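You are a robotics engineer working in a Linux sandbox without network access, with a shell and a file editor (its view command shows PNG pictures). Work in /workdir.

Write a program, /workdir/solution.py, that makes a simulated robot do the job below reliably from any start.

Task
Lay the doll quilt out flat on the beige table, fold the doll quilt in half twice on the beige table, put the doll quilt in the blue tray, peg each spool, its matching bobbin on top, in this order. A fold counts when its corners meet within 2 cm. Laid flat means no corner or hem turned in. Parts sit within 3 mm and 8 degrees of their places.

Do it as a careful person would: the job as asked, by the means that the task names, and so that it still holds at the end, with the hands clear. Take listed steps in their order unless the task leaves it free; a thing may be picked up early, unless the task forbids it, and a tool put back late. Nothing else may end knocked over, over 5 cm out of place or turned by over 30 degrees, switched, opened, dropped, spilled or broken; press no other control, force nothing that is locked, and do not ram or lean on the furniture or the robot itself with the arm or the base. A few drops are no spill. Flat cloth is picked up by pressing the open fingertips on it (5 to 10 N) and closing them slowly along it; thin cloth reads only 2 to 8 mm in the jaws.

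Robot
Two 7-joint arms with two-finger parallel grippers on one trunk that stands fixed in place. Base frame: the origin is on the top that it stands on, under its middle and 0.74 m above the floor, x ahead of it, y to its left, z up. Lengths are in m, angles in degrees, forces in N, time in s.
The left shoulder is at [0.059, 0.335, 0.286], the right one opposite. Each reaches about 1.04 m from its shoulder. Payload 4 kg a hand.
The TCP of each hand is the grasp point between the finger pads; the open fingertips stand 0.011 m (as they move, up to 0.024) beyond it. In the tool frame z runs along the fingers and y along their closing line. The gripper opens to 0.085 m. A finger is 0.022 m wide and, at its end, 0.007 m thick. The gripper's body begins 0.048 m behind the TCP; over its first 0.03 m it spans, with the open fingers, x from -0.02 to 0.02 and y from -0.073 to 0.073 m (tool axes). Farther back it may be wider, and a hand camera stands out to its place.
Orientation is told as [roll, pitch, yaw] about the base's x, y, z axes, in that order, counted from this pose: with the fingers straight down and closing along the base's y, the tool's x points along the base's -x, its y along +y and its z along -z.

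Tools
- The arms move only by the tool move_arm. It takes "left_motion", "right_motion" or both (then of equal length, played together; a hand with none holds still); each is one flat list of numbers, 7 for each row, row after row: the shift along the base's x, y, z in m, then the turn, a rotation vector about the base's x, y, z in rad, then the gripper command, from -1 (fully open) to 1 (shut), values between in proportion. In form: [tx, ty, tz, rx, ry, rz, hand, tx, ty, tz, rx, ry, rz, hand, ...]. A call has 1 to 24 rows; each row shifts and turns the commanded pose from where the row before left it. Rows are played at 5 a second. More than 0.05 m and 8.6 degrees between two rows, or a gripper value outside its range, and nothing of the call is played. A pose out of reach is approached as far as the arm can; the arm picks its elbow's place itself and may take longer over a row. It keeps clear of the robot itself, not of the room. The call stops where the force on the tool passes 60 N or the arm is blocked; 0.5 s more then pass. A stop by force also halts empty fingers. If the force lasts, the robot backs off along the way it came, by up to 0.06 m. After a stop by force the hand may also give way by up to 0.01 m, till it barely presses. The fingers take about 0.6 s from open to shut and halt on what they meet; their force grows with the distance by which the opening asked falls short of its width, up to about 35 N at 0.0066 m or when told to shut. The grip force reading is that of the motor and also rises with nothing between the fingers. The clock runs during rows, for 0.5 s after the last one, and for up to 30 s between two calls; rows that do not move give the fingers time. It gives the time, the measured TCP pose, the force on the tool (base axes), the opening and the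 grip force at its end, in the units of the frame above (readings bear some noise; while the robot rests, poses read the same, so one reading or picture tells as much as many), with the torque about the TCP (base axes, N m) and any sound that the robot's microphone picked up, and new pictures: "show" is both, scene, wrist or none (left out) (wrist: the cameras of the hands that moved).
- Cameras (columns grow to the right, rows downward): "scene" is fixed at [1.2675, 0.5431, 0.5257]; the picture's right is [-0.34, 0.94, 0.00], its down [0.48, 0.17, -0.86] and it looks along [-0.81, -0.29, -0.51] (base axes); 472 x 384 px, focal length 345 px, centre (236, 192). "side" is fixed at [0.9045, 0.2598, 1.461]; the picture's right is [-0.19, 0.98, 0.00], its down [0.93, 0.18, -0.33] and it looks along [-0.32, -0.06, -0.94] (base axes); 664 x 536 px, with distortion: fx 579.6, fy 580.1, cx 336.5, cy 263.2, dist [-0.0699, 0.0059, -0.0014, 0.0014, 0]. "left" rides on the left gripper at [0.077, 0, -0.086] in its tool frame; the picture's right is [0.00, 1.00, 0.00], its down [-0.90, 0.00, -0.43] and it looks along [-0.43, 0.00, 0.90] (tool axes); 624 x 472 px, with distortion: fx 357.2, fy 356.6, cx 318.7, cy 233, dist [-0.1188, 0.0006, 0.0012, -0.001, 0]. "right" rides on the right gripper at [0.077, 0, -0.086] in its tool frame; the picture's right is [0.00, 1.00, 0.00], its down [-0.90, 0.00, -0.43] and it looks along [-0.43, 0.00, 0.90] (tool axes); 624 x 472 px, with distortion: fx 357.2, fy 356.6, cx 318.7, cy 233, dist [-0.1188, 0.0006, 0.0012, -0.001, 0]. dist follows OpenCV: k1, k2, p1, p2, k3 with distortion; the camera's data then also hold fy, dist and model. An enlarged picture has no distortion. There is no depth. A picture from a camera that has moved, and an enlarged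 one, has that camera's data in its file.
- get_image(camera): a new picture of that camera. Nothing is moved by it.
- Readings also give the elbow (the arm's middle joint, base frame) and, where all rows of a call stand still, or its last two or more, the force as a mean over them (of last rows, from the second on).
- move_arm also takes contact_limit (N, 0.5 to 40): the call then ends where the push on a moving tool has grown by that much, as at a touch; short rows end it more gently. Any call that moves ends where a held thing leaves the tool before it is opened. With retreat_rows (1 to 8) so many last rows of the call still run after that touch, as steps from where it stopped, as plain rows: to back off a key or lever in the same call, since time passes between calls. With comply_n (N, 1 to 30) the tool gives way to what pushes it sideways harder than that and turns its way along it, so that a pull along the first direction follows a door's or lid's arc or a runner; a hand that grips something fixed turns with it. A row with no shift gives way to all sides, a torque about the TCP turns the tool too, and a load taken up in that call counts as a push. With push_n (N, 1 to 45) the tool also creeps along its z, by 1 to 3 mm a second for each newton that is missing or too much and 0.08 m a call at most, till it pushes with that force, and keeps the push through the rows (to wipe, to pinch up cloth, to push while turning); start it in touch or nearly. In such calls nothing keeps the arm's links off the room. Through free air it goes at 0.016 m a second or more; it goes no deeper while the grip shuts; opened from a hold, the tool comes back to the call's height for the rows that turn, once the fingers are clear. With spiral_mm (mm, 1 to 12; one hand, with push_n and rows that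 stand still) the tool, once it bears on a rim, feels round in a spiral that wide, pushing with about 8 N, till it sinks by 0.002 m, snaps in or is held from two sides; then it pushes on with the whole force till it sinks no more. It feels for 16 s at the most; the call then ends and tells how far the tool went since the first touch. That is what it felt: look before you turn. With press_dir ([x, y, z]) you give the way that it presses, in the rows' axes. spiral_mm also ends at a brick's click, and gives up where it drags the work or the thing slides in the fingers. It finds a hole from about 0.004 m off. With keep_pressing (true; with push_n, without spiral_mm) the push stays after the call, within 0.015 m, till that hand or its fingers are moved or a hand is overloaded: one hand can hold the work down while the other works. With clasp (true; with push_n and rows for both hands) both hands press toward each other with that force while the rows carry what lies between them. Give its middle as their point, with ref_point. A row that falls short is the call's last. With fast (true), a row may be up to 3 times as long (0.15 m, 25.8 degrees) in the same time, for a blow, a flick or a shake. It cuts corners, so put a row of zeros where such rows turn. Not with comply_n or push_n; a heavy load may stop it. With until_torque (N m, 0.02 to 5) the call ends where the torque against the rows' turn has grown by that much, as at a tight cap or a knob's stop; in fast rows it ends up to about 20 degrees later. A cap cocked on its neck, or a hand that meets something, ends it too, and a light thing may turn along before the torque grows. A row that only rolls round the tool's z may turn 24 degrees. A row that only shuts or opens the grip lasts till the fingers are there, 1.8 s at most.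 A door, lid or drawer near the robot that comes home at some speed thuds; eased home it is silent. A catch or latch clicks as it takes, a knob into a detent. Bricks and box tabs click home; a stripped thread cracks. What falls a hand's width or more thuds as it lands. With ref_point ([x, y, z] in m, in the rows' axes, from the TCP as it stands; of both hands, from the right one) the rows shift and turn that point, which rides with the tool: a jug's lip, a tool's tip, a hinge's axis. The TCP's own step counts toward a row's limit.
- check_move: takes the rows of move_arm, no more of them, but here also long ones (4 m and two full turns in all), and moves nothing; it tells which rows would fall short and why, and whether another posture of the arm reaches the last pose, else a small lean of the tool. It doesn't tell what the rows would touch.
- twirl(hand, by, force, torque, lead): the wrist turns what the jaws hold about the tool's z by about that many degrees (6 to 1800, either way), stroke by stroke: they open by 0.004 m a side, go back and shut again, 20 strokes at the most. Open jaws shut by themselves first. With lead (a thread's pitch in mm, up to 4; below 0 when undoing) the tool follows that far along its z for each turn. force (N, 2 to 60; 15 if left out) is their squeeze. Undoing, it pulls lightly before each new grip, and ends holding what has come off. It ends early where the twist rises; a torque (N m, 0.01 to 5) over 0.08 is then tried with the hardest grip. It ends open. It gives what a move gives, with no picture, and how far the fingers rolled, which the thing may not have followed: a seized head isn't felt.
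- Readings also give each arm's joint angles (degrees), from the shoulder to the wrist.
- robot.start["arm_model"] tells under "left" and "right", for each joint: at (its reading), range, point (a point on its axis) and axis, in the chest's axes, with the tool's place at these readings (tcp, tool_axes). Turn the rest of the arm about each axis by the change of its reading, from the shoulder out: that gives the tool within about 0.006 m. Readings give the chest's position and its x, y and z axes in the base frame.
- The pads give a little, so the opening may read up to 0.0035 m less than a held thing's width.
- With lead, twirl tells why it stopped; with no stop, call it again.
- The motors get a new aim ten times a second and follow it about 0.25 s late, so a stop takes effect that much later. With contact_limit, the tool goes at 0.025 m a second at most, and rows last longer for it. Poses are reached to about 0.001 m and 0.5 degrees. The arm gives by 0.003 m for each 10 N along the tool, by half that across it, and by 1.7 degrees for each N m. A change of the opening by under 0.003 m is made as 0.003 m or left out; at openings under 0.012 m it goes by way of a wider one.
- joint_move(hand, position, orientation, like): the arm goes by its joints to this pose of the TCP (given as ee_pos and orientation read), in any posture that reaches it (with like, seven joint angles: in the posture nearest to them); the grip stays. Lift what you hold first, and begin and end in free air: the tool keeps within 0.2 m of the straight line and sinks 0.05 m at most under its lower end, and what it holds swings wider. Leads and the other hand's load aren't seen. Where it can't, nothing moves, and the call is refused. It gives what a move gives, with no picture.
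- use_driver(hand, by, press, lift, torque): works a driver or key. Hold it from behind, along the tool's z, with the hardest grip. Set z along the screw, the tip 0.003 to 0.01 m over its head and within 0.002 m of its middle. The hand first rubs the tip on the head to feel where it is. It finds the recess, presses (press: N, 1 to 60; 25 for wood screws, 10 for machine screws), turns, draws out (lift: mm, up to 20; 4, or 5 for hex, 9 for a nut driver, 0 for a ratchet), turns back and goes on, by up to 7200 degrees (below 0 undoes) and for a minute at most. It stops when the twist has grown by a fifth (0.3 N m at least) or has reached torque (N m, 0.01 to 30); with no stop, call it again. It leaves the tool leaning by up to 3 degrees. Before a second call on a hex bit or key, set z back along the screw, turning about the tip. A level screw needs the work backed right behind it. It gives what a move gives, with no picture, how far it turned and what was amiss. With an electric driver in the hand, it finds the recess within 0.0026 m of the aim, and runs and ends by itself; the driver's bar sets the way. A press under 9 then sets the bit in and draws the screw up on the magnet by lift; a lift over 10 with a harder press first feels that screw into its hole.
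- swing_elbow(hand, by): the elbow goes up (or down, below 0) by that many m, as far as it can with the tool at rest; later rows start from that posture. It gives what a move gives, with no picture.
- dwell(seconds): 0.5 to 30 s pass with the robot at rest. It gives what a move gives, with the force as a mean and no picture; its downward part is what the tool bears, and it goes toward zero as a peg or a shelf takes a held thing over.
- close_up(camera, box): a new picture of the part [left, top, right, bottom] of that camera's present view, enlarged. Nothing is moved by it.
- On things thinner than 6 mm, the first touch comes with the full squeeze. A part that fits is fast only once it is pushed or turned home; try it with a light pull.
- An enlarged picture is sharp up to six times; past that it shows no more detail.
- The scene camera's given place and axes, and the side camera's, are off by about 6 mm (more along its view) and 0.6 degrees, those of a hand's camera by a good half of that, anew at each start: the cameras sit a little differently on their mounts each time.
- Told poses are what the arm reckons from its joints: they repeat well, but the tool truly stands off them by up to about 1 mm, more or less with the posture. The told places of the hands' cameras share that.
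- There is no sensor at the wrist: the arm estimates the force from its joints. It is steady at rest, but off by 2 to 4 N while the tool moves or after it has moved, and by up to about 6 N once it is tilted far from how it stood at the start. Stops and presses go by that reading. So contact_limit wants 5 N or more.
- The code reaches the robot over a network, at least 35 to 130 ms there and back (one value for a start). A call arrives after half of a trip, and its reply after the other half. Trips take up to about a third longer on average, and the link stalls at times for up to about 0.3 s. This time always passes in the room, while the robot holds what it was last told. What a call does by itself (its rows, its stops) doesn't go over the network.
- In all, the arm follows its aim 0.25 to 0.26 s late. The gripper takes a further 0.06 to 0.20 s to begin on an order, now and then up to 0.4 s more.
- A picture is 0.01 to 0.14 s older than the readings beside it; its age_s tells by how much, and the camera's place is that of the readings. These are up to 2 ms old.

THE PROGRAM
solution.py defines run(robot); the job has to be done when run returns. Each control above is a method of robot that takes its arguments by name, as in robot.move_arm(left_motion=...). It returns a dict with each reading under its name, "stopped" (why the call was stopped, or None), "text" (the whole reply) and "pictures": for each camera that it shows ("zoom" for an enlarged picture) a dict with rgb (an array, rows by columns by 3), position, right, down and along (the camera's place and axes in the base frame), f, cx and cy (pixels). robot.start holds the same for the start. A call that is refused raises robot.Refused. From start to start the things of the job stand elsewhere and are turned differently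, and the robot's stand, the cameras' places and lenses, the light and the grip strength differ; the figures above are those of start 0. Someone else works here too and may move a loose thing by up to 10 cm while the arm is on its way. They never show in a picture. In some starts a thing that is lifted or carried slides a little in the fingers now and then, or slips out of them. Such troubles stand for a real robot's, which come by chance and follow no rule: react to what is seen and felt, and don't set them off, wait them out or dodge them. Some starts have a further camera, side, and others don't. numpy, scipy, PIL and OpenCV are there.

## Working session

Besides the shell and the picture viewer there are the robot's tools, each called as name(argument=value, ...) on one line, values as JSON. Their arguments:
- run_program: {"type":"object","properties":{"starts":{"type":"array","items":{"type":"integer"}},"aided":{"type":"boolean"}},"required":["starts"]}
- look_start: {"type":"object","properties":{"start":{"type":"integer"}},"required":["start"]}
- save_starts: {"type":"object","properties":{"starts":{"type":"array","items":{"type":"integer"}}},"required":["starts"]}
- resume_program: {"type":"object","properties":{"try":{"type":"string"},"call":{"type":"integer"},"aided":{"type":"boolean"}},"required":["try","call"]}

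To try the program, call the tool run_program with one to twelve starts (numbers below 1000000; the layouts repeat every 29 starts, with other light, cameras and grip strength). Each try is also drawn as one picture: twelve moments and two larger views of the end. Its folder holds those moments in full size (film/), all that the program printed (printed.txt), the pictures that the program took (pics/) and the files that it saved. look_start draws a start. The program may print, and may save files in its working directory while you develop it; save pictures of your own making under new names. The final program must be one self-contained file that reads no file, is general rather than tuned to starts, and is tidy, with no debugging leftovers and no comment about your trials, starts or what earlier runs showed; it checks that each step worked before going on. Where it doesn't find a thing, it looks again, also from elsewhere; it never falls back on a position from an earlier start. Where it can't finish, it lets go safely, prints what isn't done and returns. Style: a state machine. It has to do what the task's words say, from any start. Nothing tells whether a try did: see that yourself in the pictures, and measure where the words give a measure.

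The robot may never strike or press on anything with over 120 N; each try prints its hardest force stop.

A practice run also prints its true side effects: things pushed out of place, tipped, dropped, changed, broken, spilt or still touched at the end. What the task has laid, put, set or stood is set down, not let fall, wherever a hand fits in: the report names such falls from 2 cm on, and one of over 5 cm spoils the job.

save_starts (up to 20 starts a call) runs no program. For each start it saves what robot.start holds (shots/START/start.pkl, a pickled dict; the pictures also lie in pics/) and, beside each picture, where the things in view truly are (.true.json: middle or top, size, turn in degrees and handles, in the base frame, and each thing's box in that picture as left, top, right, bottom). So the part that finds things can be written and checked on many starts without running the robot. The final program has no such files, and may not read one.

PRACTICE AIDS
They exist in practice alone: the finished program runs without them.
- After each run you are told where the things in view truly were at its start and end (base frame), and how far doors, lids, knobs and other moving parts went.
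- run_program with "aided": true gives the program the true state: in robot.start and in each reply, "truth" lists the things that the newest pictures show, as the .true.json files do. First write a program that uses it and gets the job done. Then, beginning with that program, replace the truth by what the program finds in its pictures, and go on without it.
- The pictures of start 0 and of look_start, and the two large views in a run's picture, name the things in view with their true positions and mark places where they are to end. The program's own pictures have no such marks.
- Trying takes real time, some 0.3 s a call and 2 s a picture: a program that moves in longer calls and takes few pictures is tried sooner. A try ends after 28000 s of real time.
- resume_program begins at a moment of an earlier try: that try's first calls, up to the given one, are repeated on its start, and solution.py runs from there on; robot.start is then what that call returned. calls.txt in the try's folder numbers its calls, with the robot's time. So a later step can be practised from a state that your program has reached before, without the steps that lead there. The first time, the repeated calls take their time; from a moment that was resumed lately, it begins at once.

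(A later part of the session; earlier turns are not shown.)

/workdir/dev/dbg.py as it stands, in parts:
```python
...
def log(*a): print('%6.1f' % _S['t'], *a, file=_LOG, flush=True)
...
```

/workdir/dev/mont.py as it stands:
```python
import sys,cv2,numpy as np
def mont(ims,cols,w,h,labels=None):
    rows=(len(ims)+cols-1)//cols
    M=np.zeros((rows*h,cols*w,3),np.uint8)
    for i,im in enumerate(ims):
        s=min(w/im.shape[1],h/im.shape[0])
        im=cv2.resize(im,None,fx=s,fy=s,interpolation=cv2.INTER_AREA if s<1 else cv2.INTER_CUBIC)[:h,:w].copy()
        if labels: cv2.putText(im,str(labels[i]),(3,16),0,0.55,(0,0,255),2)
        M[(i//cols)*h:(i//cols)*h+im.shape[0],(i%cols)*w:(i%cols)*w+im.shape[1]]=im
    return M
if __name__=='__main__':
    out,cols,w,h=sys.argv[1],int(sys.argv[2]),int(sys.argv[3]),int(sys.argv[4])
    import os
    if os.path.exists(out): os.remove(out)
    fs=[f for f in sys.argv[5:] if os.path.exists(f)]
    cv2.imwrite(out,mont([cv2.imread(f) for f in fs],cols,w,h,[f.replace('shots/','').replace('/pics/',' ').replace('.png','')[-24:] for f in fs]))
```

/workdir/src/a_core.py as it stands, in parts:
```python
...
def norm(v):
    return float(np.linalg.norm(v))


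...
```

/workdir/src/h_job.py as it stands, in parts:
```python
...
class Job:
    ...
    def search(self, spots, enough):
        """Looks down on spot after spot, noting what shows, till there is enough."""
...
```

```bash
cd /workdir && grep -v 'pic v\|stand \[\|tray \[\|board \[' runs/050*/log.txt | cut -c1-220; python3 dev/mont.py view/m.png 3 520 390 runs/050*/s0*.jpg
```

```text
 157.5 mount right [0.0031 0.0009 0.0023]
 157.5 quilt area 0.983 flat False box [0.3364 0.3357] 45.2 hem 0.97 Q [(602, -30, 1), (603, -361, 9), (269, -361, 1), (289, -50, 1)] open 1.00 top 0.015 pair 331 all 469
 157.5 corner gaps [0.0081 0.0026 0.0223 0.0049] [0.0064, 0.0026, 0.0323, 0.0002]
 162.0 mount right [0.0035 0.0006 0.0026]
 186.6    wiped gaps [0.0405, 0.0] Fz [0.4, 3.0] Q [(572, -15, 1), (571, -342, 9), (243, -322, 1), (253, -14, 0)] open 0.96 top 0.009 pair 327 all 457
 195.9 straighten right [23.2, 9.5, -41.3, 87.1, 15.8, 61.8, -22.2] [47.5, 6.9, -11.8, 87.7, 8.5, 60.8, -16.3] [-0.0001  0.0004  0.0003]
 198.9 quilt area 0.945 flat False box [0.3362 0.3351] 44.5 hem 0.99 Q [(569, -15, 1), (570, -338, 9), (242, -322, 1), (255, -15, 1)] open 0.96 top 0.012 pair 323 all 451
 198.9 corner gaps [0.0165 0.0024 0.0143 0.0158] [0.0147, 0.0033, 0.0224, 0.0126]
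 211.2    SHORT right [0.4207 0.3866 0.1492] [4.43000e-01 4.06000e-01 4.00000e-02 2.69841e+02 0.00000e+00 0.00000e+00] [62.9, 76.7, -19.5, 2.4, 19.5, 85.0, 9.5] time_s: 211.2
left_ee_pos: [0.6438, 0.4415, 0.0226]
left_orientation: [0.2, -0.2, -172.0]
left_ft_force: [0.6, -0.2, -0.1]
left_moment: [0.1, 0.07, 0.06]
left_finger_gap: 0.0401
left_finger_force: 0.1
left_joint angles: [-7.1, 55.5, 7.8, 72.4, -8.3, 52.8, 8.6]
left_elbow: [0.404, 0.3781, 0.524]
right_ee_pos: [0.4207, 0.3866, 0.1492]
right_orientation: [2.8, 15.7, -106.4]
right_ft_force: [0.3, 0.3,
 211.2 Traceback (most recent call last):
  File "solution.py", line 1859, in run
    arms.travel(hand, at(c - 0.035 * out, 0.04), yaw, (0, 0), gap=0.0)
    ~~~~~~~~~~~^^^^^^^^^^^^^^^^^^^^^^^^^^^^^^^^^^^^^^^^^^^^^^^^^^^^^^^
  File "solution.py", line 270, in travel
    self.go(hand, *ways)
    ~~~~~~~^^^^^^^^^^^^^
  File "solution.py", line 253, in go
    return self.move({hand: ways}, **options)
           ~~~~~~~~~^^^^^^^^^^^^^^^^^^^^^^^^^
  File "solution.py", line 249, in move
    raise Mishap("the %s hand falls short" % hand)
<run_path>.Mishap: the right hand falls short
```

View /workdir/view/m.png

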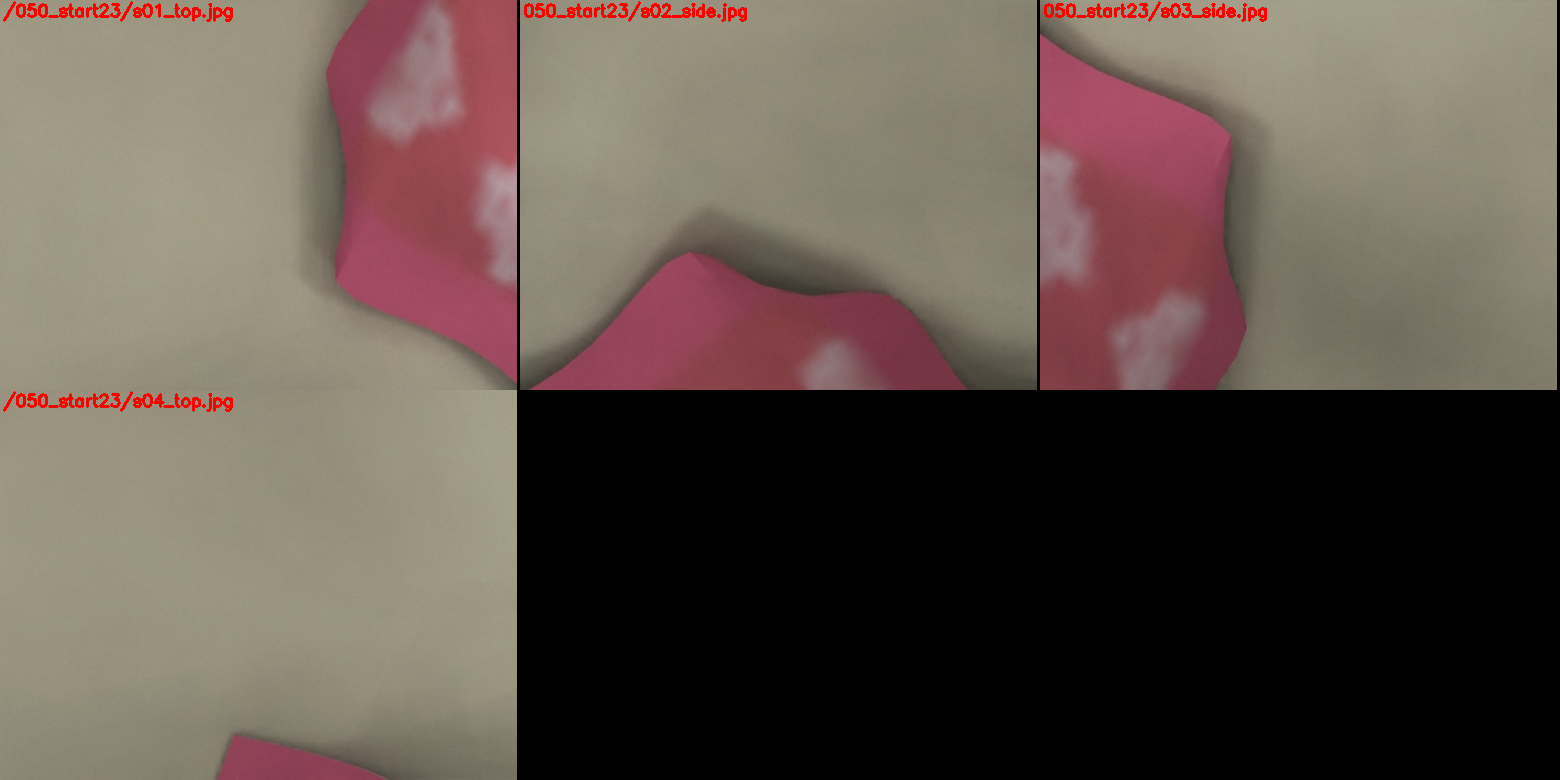

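```bash
cd /workdir && python3 - <<'E'
import re,glob,numpy as np
for f in sorted(glob.glob('runs/02[5-8]_*/log.txt')):
    out=[]
    for l in open(f):
        m=re.search(r'quilt area (\S+) .*Q (\[.*\]) open',l)
        if m and float(m.group(1))>0.93:
            C=np.array(eval(m.group(2)),float)
            s=[int(np.linalg.norm((C[i]-C[(i+1)%4])[:2])) for i in range(4)]
            out.append('z%s s%s'%(','.join(str(int(z)) for z in C[:,2]),','.join(str(x) for x in s)))
    if out: print(f.split('/')[1],' | '.join(out[:2]+out[2:][-2:]))
E
python3 dev/mont.py view/m.png 2 600 600 runs/050*/q*.jpg
```

```text
026_start23 z1,10,1,1 s326,319,325,331 | z1,10,1,1 s323,328,329,330
027_start0 z1,1,1,9 s331,328,304,331 | z1,1,1,6 s334,324,331,335
027_start13 z7,1,9,1 s331,326,264,293 | z7,1,9,1 s333,325,263,293 | z1,1,2,5 s327,328,334,299 | z1,1,2,4 s329,328,334,330
027_start26 z1,1,1,1 s332,329,305,332 | z1,1,1,1 s333,302,330,290
027_start5 z6,9,3,3 s331,332,332,310 | z6,9,2,5 s328,334,333,326
027_start9 z1,3,8,2 s320,299,321,329 | z1,6,8,2 s328,314,320,331
028_start1 z4,1,2,7 s326,335,335,325
028_start11 z1,1,1,8 s330,328,330,335
028_start13 z10,13,1,1 s315,322,317,309 | z10,13,1,1 s316,324,320,308
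028_start18 z1,10,1,3 s327,326,337,308 | z1,10,1,3 s332,329,333,316 | z1,10,1,3 s328,332,338,332
028_start23 z1,9,1,1 s299,327,295,311 | z1,9,1,1 s331,334,311,313 | z1,9,1,1 s333,332,318,318 | z1,9,1,1 s332,328,317,319
028_start7 z1,1,1,1 s304,298,313,331 | z1,1,1,1 s320,304,313,332 | z1,1,4,1 s316,307,327,333 | z1,1,1,1 s320,306,332,333
```

View /workdir/view/m.png

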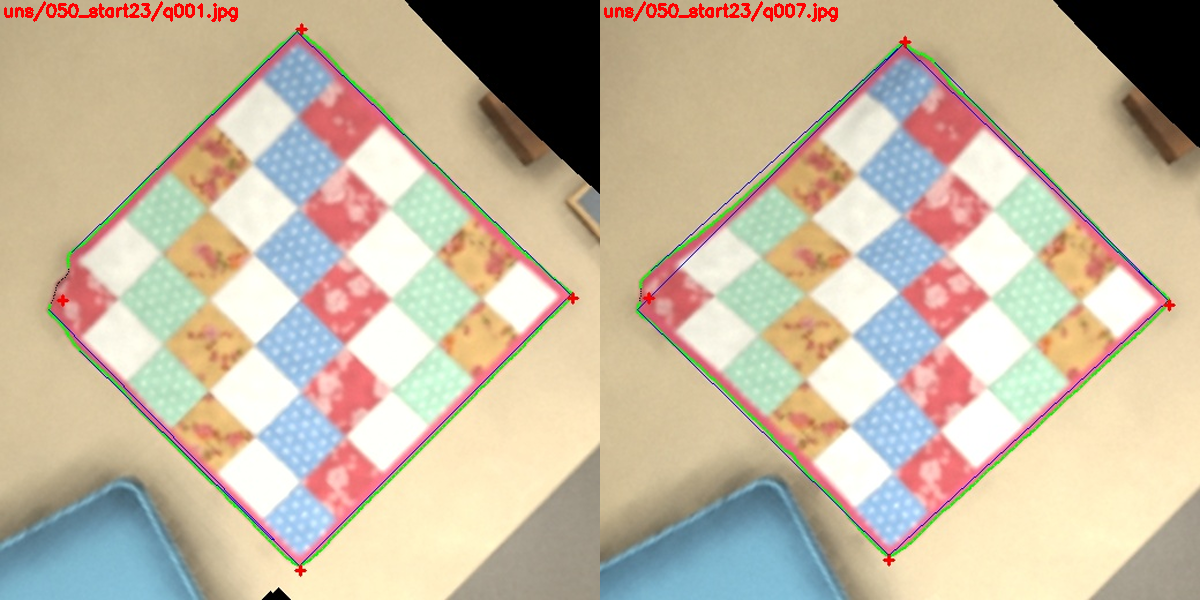

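```bash
cd /workdir && for d in 027_start0 027_start13 027_start5 027_start9 028_start1 028_start11 028_start18; do echo "## $d"; awk '/== FOLD_ONCE/{f=1} /== FOLD_TWICE/{if(f){g=1}} f&&/touch|closed|carried|released|drift/&&!g{print} g&&/quilt area/{print; exit}' runs/$d/log.txt | sed 's/gaps.*Q//; s/open.*top/top/; s/flat False//; s/hem.*Q//' | cut -c1-170; done
```

```text
## 027_start0
 248.7 drift [-0.0024  0.0006] 0.03
 248.7 drift [-0.0004 -0.0002] 0.02
 252.0    touch  [(588, -20, 1), (577, -354, 1), (253, -348, 1), (253, -17, 6)] top 0.009 pair 334 all 469
 255.4    closed  [(591, -41, 1), (581, -334, 1), (248, -326, 1), (256, -35, 5)] top 0.025 pair 293 all 446
 259.8    carried  [(588, -244, 1), (583, -250, 1), (253, -252, 1), (253, -243, 1)] top 0.024 pair 8 all 335
 262.4    released  [(588, -244, 1), (583, -250, 1), (253, -252, 1), (253, -243, 1)] top 0.017 pair 8 all 335
 266.2 quilt area 0.491  box [0.3395 0.1664] 45.2  [(588, -244, 1), (583, -250, 1), (253, -252, 1), (253, -243, 1)] top 0.017 pair 8 all 335
## 027_start13
 239.6 drift [0.001  0.0024] 0.03
 239.6 drift [0.0004 0.0016] 0.03
 242.4    touch  [(593, -280, 1), (264, -282, 1), (254, 46, 2), (588, 50, 4)] top 0.008 pair 330 all 470
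 250.4    closed  [(595, -262, 1), (262, -260, 1), (256, 28, 2), (591, 31, 4)] top 0.018 pair 293 all 446
 255.3    carried  [(587, -250, 2), (254, -251, 1), (247, -246, 1), (583, -250, 1)] top 0.024 pair 8 all 339
 259.0    released  [(587, -250, 2), (254, -251, 1), (247, -245, 1), (583, -250, 1)] top 0.016 pair 9 all 340
 262.3 quilt area 0.497  box [0.3416 0.168 ] 45.6  [(587, -250, 2), (254, -251, 1), (247, -245, 1), (583, -250, 1)] top 0.016 pair 9 all 340
## 027_start5
 187.5 drift [ 0.0006 -0.0004] 0.04
 187.5 drift [ 0.0006 -0.0004] 0.01
 190.5    touch  [(590, -87, 6), (588, -415, 9), (254, -416, 2), (264, -83, 5)] top 0.009 pair 334 all 471
 197.5    closed  [(596, -107, 4), (588, -398, 9), (253, -396, 1), (263, -102, 5)] top 0.017 pair 294 all 449
 202.3    carried  [(586, -245, 1), (584, -252, 8), (250, -252, 1), (255, -243, 1)] top 0.026 pair 10 all 336
 205.8    released  [(586, -245, 1), (584, -252, 8), (250, -252, 1), (255, -243, 1)] top 0.015 pair 10 all 336
 210.1 quilt area 0.493  box [0.3365 0.1685] 44.9  [(586, -245, 1), (584, -252, 8), (250, -252, 1), (255, -243, 1)] top 0.015 pair 10 all 336
## 027_start9
 219.8 drift [-0.0024 -0.0014] 0.03
 219.8 drift [ 0.0004 -0.0018] 0.02
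 222.6    touch  [(583, 35, 1), (560, -293, 6), (246, -280, 8), (252, 40, 2)] top 0.014 pair 329 all 461
 225.9    closed  [(584, 14, 1), (565, -274, 7), (237, -260, 6), (252, 25, 2)] top 0.019 pair 288 all 442
 230.8    carried  [(585, -245, 1), (576, -247, 6), (248, -245, 6), (252, -245, 1)] top 0.025 pair 11 all 337
 233.5    released  [(585, -245, 1), (577, -247, 4), (249, -245, 7), (252, -245, 1)] top 0.027 pair 9 all 337
 238.3 quilt area 0.477  box [0.3397 0.1664] 45.9  [(585, -245, 1), (577, -247, 4), (249, -245, 7), (252, -245, 1)] top 0.027 pair 9 all 337
## 028_start1
 273.4 drift [-0.0024  0.0024] 0.03
 273.4 drift [0.0004 0.0002] 0.02
 276.2    touch  [(244, -322, 4), (570, -332, 1), (579, 2, 2), (245, 2, 7)] top 0.011 pair 334 all 466
 283.4    closed  [(240, -307, 1), (573, -313, 1), (583, -22, 1), (247, -16, 6)] top 0.022 pair 291 all 446
 287.8    carried  [(247, -253, 1), (581, -246, 1), (587, -235, 1), (250, -243, 1)] top 0.024 pair 13 all 340
 291.3    released  [(247, -250, 1), (576, -252, 1), (582, -240, 1), (250, -241, 1)] top 0.017 pair 14 all 335
 295.3 quilt area 0.481  box [0.3404 0.166 ] 43.8  [(247, -250, 1), (576, -252, 1), (582, -240, 1), (250, -241, 1)] top 0.017 pair 14 all 335
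## 028_start11
 203.2 drift [0.0028 0.0008] 0.01
 203.2 drift [0.0024 0.0004] 0.02
 206.1    touch  [(609, -340, 1), (279, -339, 1), (266, -11, 1), (596, -5, 9)] top 0.011 pair 330 all 475
 214.0    closed  [(614, -321, 1), (279, -320, 1), (269, -28, 1), (600, -26, 8)] top 0.018 pair 295 all 453
 219.1    carried  [(604, -252, 1), (269, -251, 1), (262, -248, 1), (593, -249, 1)] top 0.023 pair 12 all 342
 222.0    released  [(603, -252, 1), (269, -251, 1), (262, -248, 1), (593, -249, 1)] top 0.015 pair 11 all 341
 226.1 quilt area 0.496  box [0.3416 0.1681] 45.7  [(603, -252, 1), (269, -251, 1), (262, -248, 1), (593, -249, 1)] top 0.015 pair 11 all 341
## 028_start18
 260.5 drift [-0.0008  0.0002] 0.04
 260.5 drift [0.0006 0.0006] 0.02
 263.4    touch  [(261, -36, 1), (590, -40, 10), (593, -371, 1), (255, -368, 3)] top 0.010 pair 332 all 471
 275.3    closed  [(260, -56, 1), (592, -60, 10), (593, -353, 1), (255, -350, 3)] top 0.017 pair 294 all 447
 279.6    carried  [(252, -249, 1), (587, -250, 1), (589, -251, 4), (252, -252, 4)] top 0.023 pair 4 all 337
 282.5    released  [(252, -249, 1), (587, -250, 1), (590, -252, 4), (252, -252, 4)] top 0.013 pair 4 all 338
 285.9 quilt area 0.499  box [0.3396 0.1683] 45.0  [(252, -249, 1), (587, -250, 1), (590, -252, 4), (252, -252, 4)] top 0.013 pair 4 all 338
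```

```bash
cd /workdir; ls; wc -l src/*.py dev/*.py; cat src/a_core.py
```

```text
__pycache__
bak
dev
pics
runs
shots
solution.py
src
start0
view
   290 src/a_core.py
   214 src/b_vision.py
   172 src/c_things.py
   154 src/d_quilt.py
    69 src/e_scene.py
   354 src/f_cloth.py
   286 src/g_parts.py
   198 src/h_job.py
   100 dev/dbg.py
    20 dev/e1.py
    49 dev/e10.py
    37 dev/e11.py
    46 dev/e12.py
    16 dev/e13.py
    21 dev/e2.py
    29 dev/e3.py
     9 dev/e4.py
    40 dev/e5.py
    36 dev/e6.py
    30 dev/e7.py
    30 dev/e8.py
    37 dev/e9.py
    27 dev/kin.py
    11 dev/ld.py
    69 dev/lib0.py
    73 dev/lib1.py
    25 dev/lq.py
    27 dev/map.py
    16 dev/mont.py
     8 dev/qm.py
     5 dev/r_all.py
     6 dev/r_p2.py
    11 dev/r_p3.py
    28 dev/r_peg.py
     3 dev/sub.py
     9 dev/summ.py
    15 dev/summ2.py
    34 dev/t_cal.py
    29 dev/t_cal2.py
    24 dev/t_cal3.py
    17 dev/t_cl.py
     9 dev/t_hold.py
    19 dev/t_m.py
    34 dev/t_parts.py
     8 dev/t_q.py
     8 dev/t_q2.py
     7 dev/t_s.py
    61 dev/x1.py
    25 dev/x2.py
    23 dev/x3.py
    12 dev/x4.py
    28 dev/x5.py
  2908 total
"""Lay out the doll quilt, fold it twice, put it in the tray, then peg the spools and bobbins.

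Lengths are in metres and angles in degrees, in the robot's base frame. A hand's pose is its
TCP, a yaw, and a tilt: the level vector along which the fingers lean off straight down. The
hand's camera sits on the side opposite to the yaw's direction.
"""
from contextlib import suppress
from dataclasses import dataclass
from enum import Enum

import cv2
import numpy as np
from scipy import ndimage
from scipy.spatial import cKDTree
from scipy.spatial.transform import Rotation

HANDS = ("left", "right")
SHOULDER = {"left": np.array([0.06, 0.33, 0.286]), "right": np.array([0.06, -0.33, 0.286])}
PARKING = {"left": np.array([0.46, 0.53, 0.25]), "right": np.array([0.46, -0.36, 0.25])}
ROOM_BEHIND = {"left": 0.025, "right": 0.1}
UPPER_ARM, FOREARM, WRIST_TO_TCP = 0.421, 0.314, 0.309
FULL_GAP = 0.085
ARM_GIVE = 0.0003
CAMERA_IN_TOOL = np.array([0.077, 0.0, -0.086])
CAMERA_PITCH = 25.5
FINGER_OUTLINE = np.array([[0.0081, 0.050, 0.011], [0.0081, 0.043, 0.011],
                           [-0.0115, 0.043, 0.011], [-0.0115, 0.043, -0.015]])

# The table that carries the robot: U runs along it, V across it away from its front edge.
TABLE_YAW = 45.0
U = np.array([np.cos(np.radians(TABLE_YAW)), np.sin(np.radians(TABLE_YAW))])
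V = np.array([-U[1], U[0]])
TABLE_U, TABLE_V = (-0.53, 0.89), (-0.464, 0.336)
WALL_ROOM = 0.13
TABLE_RGB = np.array([198.0, 180.0, 143.0])


class Mishap(Exception):
    """A step went wrong; the hands let go and the step is tried afresh."""


# ---------------------------------------------------------------------------- geometry

def norm(v):
    return float(np.linalg.norm(v))


def unit(v):
    return np.asarray(v, float) / max(norm(v), 1e-9)


def heading(v):
    return float(np.degrees(np.arctan2(v[1], v[0])))


def along(angle):
    return np.array([np.cos(np.radians(angle)), np.sin(np.radians(angle))])


def across(v):
    return np.array([-v[1], v[0]])


def wrap(angle):
    return (angle + 180.0) % 360.0 - 180.0


def at(xy, z):
    return np.array([xy[0], xy[1], z], float)


def on_table(points, margin=0.0):
    u, v = points[..., :2] @ U, points[..., :2] @ V
    return ((u > TABLE_U[0] + margin) & (u < TABLE_U[1] - margin)
            & (v > TABLE_V[0] + margin) & (v < TABLE_V[1] - margin))


@dataclass
class Rect:
    centre: np.ndarray
    angle: float
    size: tuple

    @property
    def axes(self):
        return np.array([along(self.angle), along(self.angle + 90)])

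    def distance(self, points):
        """Distance of points from the outline, below zero inside."""
        over = abs((points[..., :2] - self.centre) @ self.axes.T) - np.array(self.size) / 2
        return np.linalg.norm(np.maximum(over, 0), axis=-1) + np.minimum(over.max(-1), 0)

    def grid(self, step):
        a, b = (np.linspace(-s / 2, s / 2, int(s / step) + 2) for s in self.size)
        return self.centre + np.stack(np.meshgrid(a, b), -1).reshape(-1, 2) @ self.axes

    def rim(self, step):
        points = self.grid(step)
        return points[self.distance(points) > -step / 4]


# ---------------------------------------------------------------------------- arms

def tool_axes(yaw, tilt=(0.0, 0.0)):
    lean = Rotation.from_rotvec(np.radians([tilt[1], -tilt[0], 0.0]))
    return (lean * Rotation.from_euler("z", yaw, degrees=True)).as_matrix() @ np.diag([-1.0, 1.0, -1.0])


def leaning(yaw, lean):
    """The tilt that turns the hand about its closing line, bringing the camera over the tips."""
    return -lean * along(yaw)


def easy_yaw(hand, xy):
    """The yaw that leaves the last joint in the middle of its range."""
    return heading(np.asarray(xy)[:2] - SHOULDER[hand][:2]) + 180.0


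def in_reach(hand, p, yaw, tilt):
    """Whether the arm takes this pose with its elbow up, room left in its joints, and clear of the wall."""
    fingers = tool_axes(yaw, tilt)[:, 2]
    wrist = p - WRIST_TO_TCP * fingers - SHOULDER[hand]
    far, out = norm(wrist), norm(wrist[:2])
    if not 0.27 < far < 0.712 or out < 0.2 or abs(wrap(yaw - easy_yaw(hand, p))) > 163:
        return False
    if max(p[:2] @ V, (SHOULDER[hand] + wrist)[:2] @ V) > TABLE_V[1] - WALL_ROOM:
        return False
    slope = np.arctan2(wrist[2], out) - np.arccos((far**2 + FOREARM**2 - UPPER_ARM**2) / (2 * far * FOREARM))
    forearm = at(unit(wrist[:2]) * np.cos(slope), np.sin(slope))
    elbow_out = out - FOREARM * np.cos(slope)
    return bool(forearm @ fingers > np.cos(np.radians(106)) and elbow_out > -ROOM_BEHIND[hand])


def reaching_tilt(hand, p):
    """The least lean, away from the shoulder or toward it, that brings p within reach."""
    yaw = easy_yaw(hand, p)
    for lean in sorted(range(-30, 60), key=abs):
        if in_reach(hand, p, yaw, leaning(yaw, lean)):
            return leaning(yaw, lean)
    return leaning(yaw, 45.0)


def tip_reach(gap):
    """How far the fingertips stand beyond the TCP."""
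    return float(np.interp(gap, [0.0, 0.04, 0.06, 0.08, FULL_GAP], [0.0245, 0.024, 0.0205, 0.014, 0.011]))


def hand_boxes(gap):
    """The hand as boxes (middle, half size) in the tool frame; the fingers come first."""
    tip, half = tip_reach(gap), gap / 2
    boxes = []
    for side in (-1, 1):
        boxes += [((0, side * (half + 0.004), tip - 0.007), (0.011, 0.004, 0.007)),
                  ((0, side * (half + 0.008), tip - 0.026), (0.011, 0.008, 0.012)),
                  ((0, side * (half + 0.012), tip - 0.050), (0.018, 0.020, 0.012))]
    boxes += [((0, 0, -0.066), (0.02, 0.052 + half / 2, 0.018)),
              ((0, 0, -0.19), (0.045, 0.05, 0.11)),
              ((0.072, 0, -0.105), (0.028, 0.045, 0.022))]
    return np.array(boxes, float)


def clearance(p, axes, gap, points):
    """The least distance between the hand in this pose and any of the points."""
    if not len(points):
        return 1.0
    boxes = hand_boxes(gap)
    over = abs(((points - p) @ axes)[:, None] - boxes[:, 0]) - boxes[:, 1]
    return float((np.linalg.norm(np.maximum(over, 0), axis=-1) + np.minimum(over.max(-1), 0)).min())


def grip_command(gap):
    return float(np.clip(1 - 2 * gap / FULL_GAP, -1, 1))


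class Arms:
    """Moves the two hands through way points and keeps their latest readings."""

    def __init__(self, robot):
        self.robot = robot
        self.read = robot.start
        self.grip = {h: grip_command(self.gap(h)) for h in HANDS}

    def pos(self, hand):
        return np.array(self.read[hand + "_ee_pos"], float)

    def axes(self, hand):
        turn = Rotation.from_euler("xyz", self.read[hand + "_orientation"], degrees=True)
        return turn.as_matrix() @ tool_axes(0.0)

    def gap(self, hand):
        return self.read[hand + "_finger_gap"]

    def joints(self, hand):
        return self.read[hand + "_joint angles"]

    def pose(self, hand):
        """[x, y, z, yaw, tilt x, tilt y], the yaw counted as the last joint is wound."""
        p, axes = self.pos(hand), self.axes(hand)
        tilt = unit(axes[:2, 2]) * np.degrees(np.arccos(np.clip(-axes[2, 2], -1, 1)))
        yaw = heading((tool_axes(0.0) @ tool_axes(0.0, tilt).T @ axes)[:, 1]) - 90
        wound = easy_yaw(hand, p) + self.joints(hand)[6] * (-1 if hand == "left" else 1)
        return np.array([*p, wound + wrap(yaw - wound), *tilt])

    def play(self, rows, may_stop=False, **options):
        """Plays rows for one hand or both; tells whether they were cut short."""
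        for first in range(0, len(next(iter(rows.values()))), 24):
            part = {h: np.array(r[first:first + 24], float) for h, r in rows.items()}
            self.read = self.robot.move_arm(**{h + "_motion": r.ravel().tolist() for h, r in part.items()}, **options)
            self.grip.update({h: r[-1, 6] for h, r in part.items()})
            if self.read["stopped"]:
                if may_stop or "contact_limit" in options:
                    return True
                raise Mishap(self.read["stopped"])
        return False

    def move(self, ways, step=0.045, **options):
        """Takes hands through way points: dicts with any of p, yaw, tilt and gap.

        What a way point leaves out stays as it is; the tilt "reach" is the least that serves.
        """
        now = {h: self.pose(h) for h in ways}
        axes = {h: self.axes(h) for h in ways}
        grip = dict(self.grip)
        rows = {h: [] for h in ways}
        for leg in zip(*ways.values()):
            change, count = {}, 1
            for hand, way in zip(ways, leg):
                p = np.array(way.get("p", now[hand][:3]), float)
                middle = easy_yaw(hand, p)
                yaw = middle + wrap(way["yaw"] - middle) if "yaw" in way else now[hand][3]
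                tilt = way.get("tilt", now[hand][4:])
                tilt = reaching_tilt(hand, p) if isinstance(tilt, str) else tilt
                change[hand] = np.array([*p, yaw, *tilt]) - now[hand]
                if "gap" in way:
                    grip[hand] = grip_command(way["gap"])
                count = max(count, int(np.ceil(norm(change[hand][:3]) / step - 1e-6)),
                            int(np.ceil(norm(change[hand][3:]) / 7.7)))
            for hand in ways:
                for _ in range(count):
                    now[hand] = now[hand] + change[hand] / count
                    turned = tool_axes(now[hand][3], now[hand][4:])
                    turn = Rotation.from_matrix(turned @ axes[hand].T).as_rotvec()
                    rows[hand].append([*change[hand][:3] / count, *turn, grip[hand]])
                    axes[hand] = turned
        stopped = self.play(rows, **options)
        for hand in ways:
            if not stopped and not options.get("may_stop") and norm(self.pos(hand) - now[hand][:3]) > 0.02:
                log('   SHORT', hand, self.pos(hand), now[hand].round(3), self.joints(hand), self.read['text'][:400])  #DBG
                raise Mishap("the %s hand falls short" % hand)
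        return stopped

    def go(self, hand, *ways, **options):
        return self.move({hand: ways}, **options)

    def travel(self, hand, p, yaw, tilt, height=0.15, **way):
        """Goes to a pose by rising first, swinging round the shoulder no lower than height, then sinking."""
        start, ways = self.pose(hand), []
        if norm(start[:2] - p[:2]) > 0.02 and start[2] < height - 0.01:
            start[2] = height
            ways.append(dict(p=start[:3]))
        middle = easy_yaw(hand, p)
        end = np.array([*p[:2], max(p[2], height), middle + wrap(yaw - middle), *tilt])
        radii = [norm(q[:2] - SHOULDER[hand][:2]) for q in (start, end)]
        for t in np.linspace(0, 1, 2 + int(abs(middle - easy_yaw(hand, start)) / 20))[1:]:
            q = start + t * (end - start)
            q[:2] = SHOULDER[hand][:2] + unit(q[:2] - SHOULDER[hand][:2]) * np.interp(t, [0, 1], radii)
            ways.append(dict(p=q[:3], yaw=q[3], tilt=q[4:], **way))
        if p[2] < height:
            ways.append(dict(p=p))
        self.go(hand, *ways)

    def park(self, hand):
        """Takes a hand out of the other one's way and out of its pictures."""
        p = PARKING[hand]
        if norm(self.pos(hand) - p) > 0.08:
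            self.travel(hand, p, TABLE_YAW + 180, (0.0, 0.0), gap=FULL_GAP)
        self.straighten(hand)

    def straighten(self, hand):
        """Brings the elbow back up over the line from shoulder to hand where it has strayed. For free air only."""
        joints, p = self.joints(hand), self.pos(hand)
        if abs(joints[2]) > 40:
            swing = heading(p - SHOULDER[hand]) * (-1 if hand == "left" else 1)
            with suppress(self.robot.Refused):
                self.read = self.robot.joint_move(hand=hand, position=p.tolist(), orientation=self.read[hand + "_orientation"],
                                                  like=[swing, 20, 0, joints[3], 0, 60, joints[6]])
            log('straighten', hand, joints, self.joints(hand), (self.pos(hand) - p).round(4))  #DBG

    def set_gap(self, hands, gap):
        self.move({h: [dict(gap=gap)] * 3 for h in hands})
```

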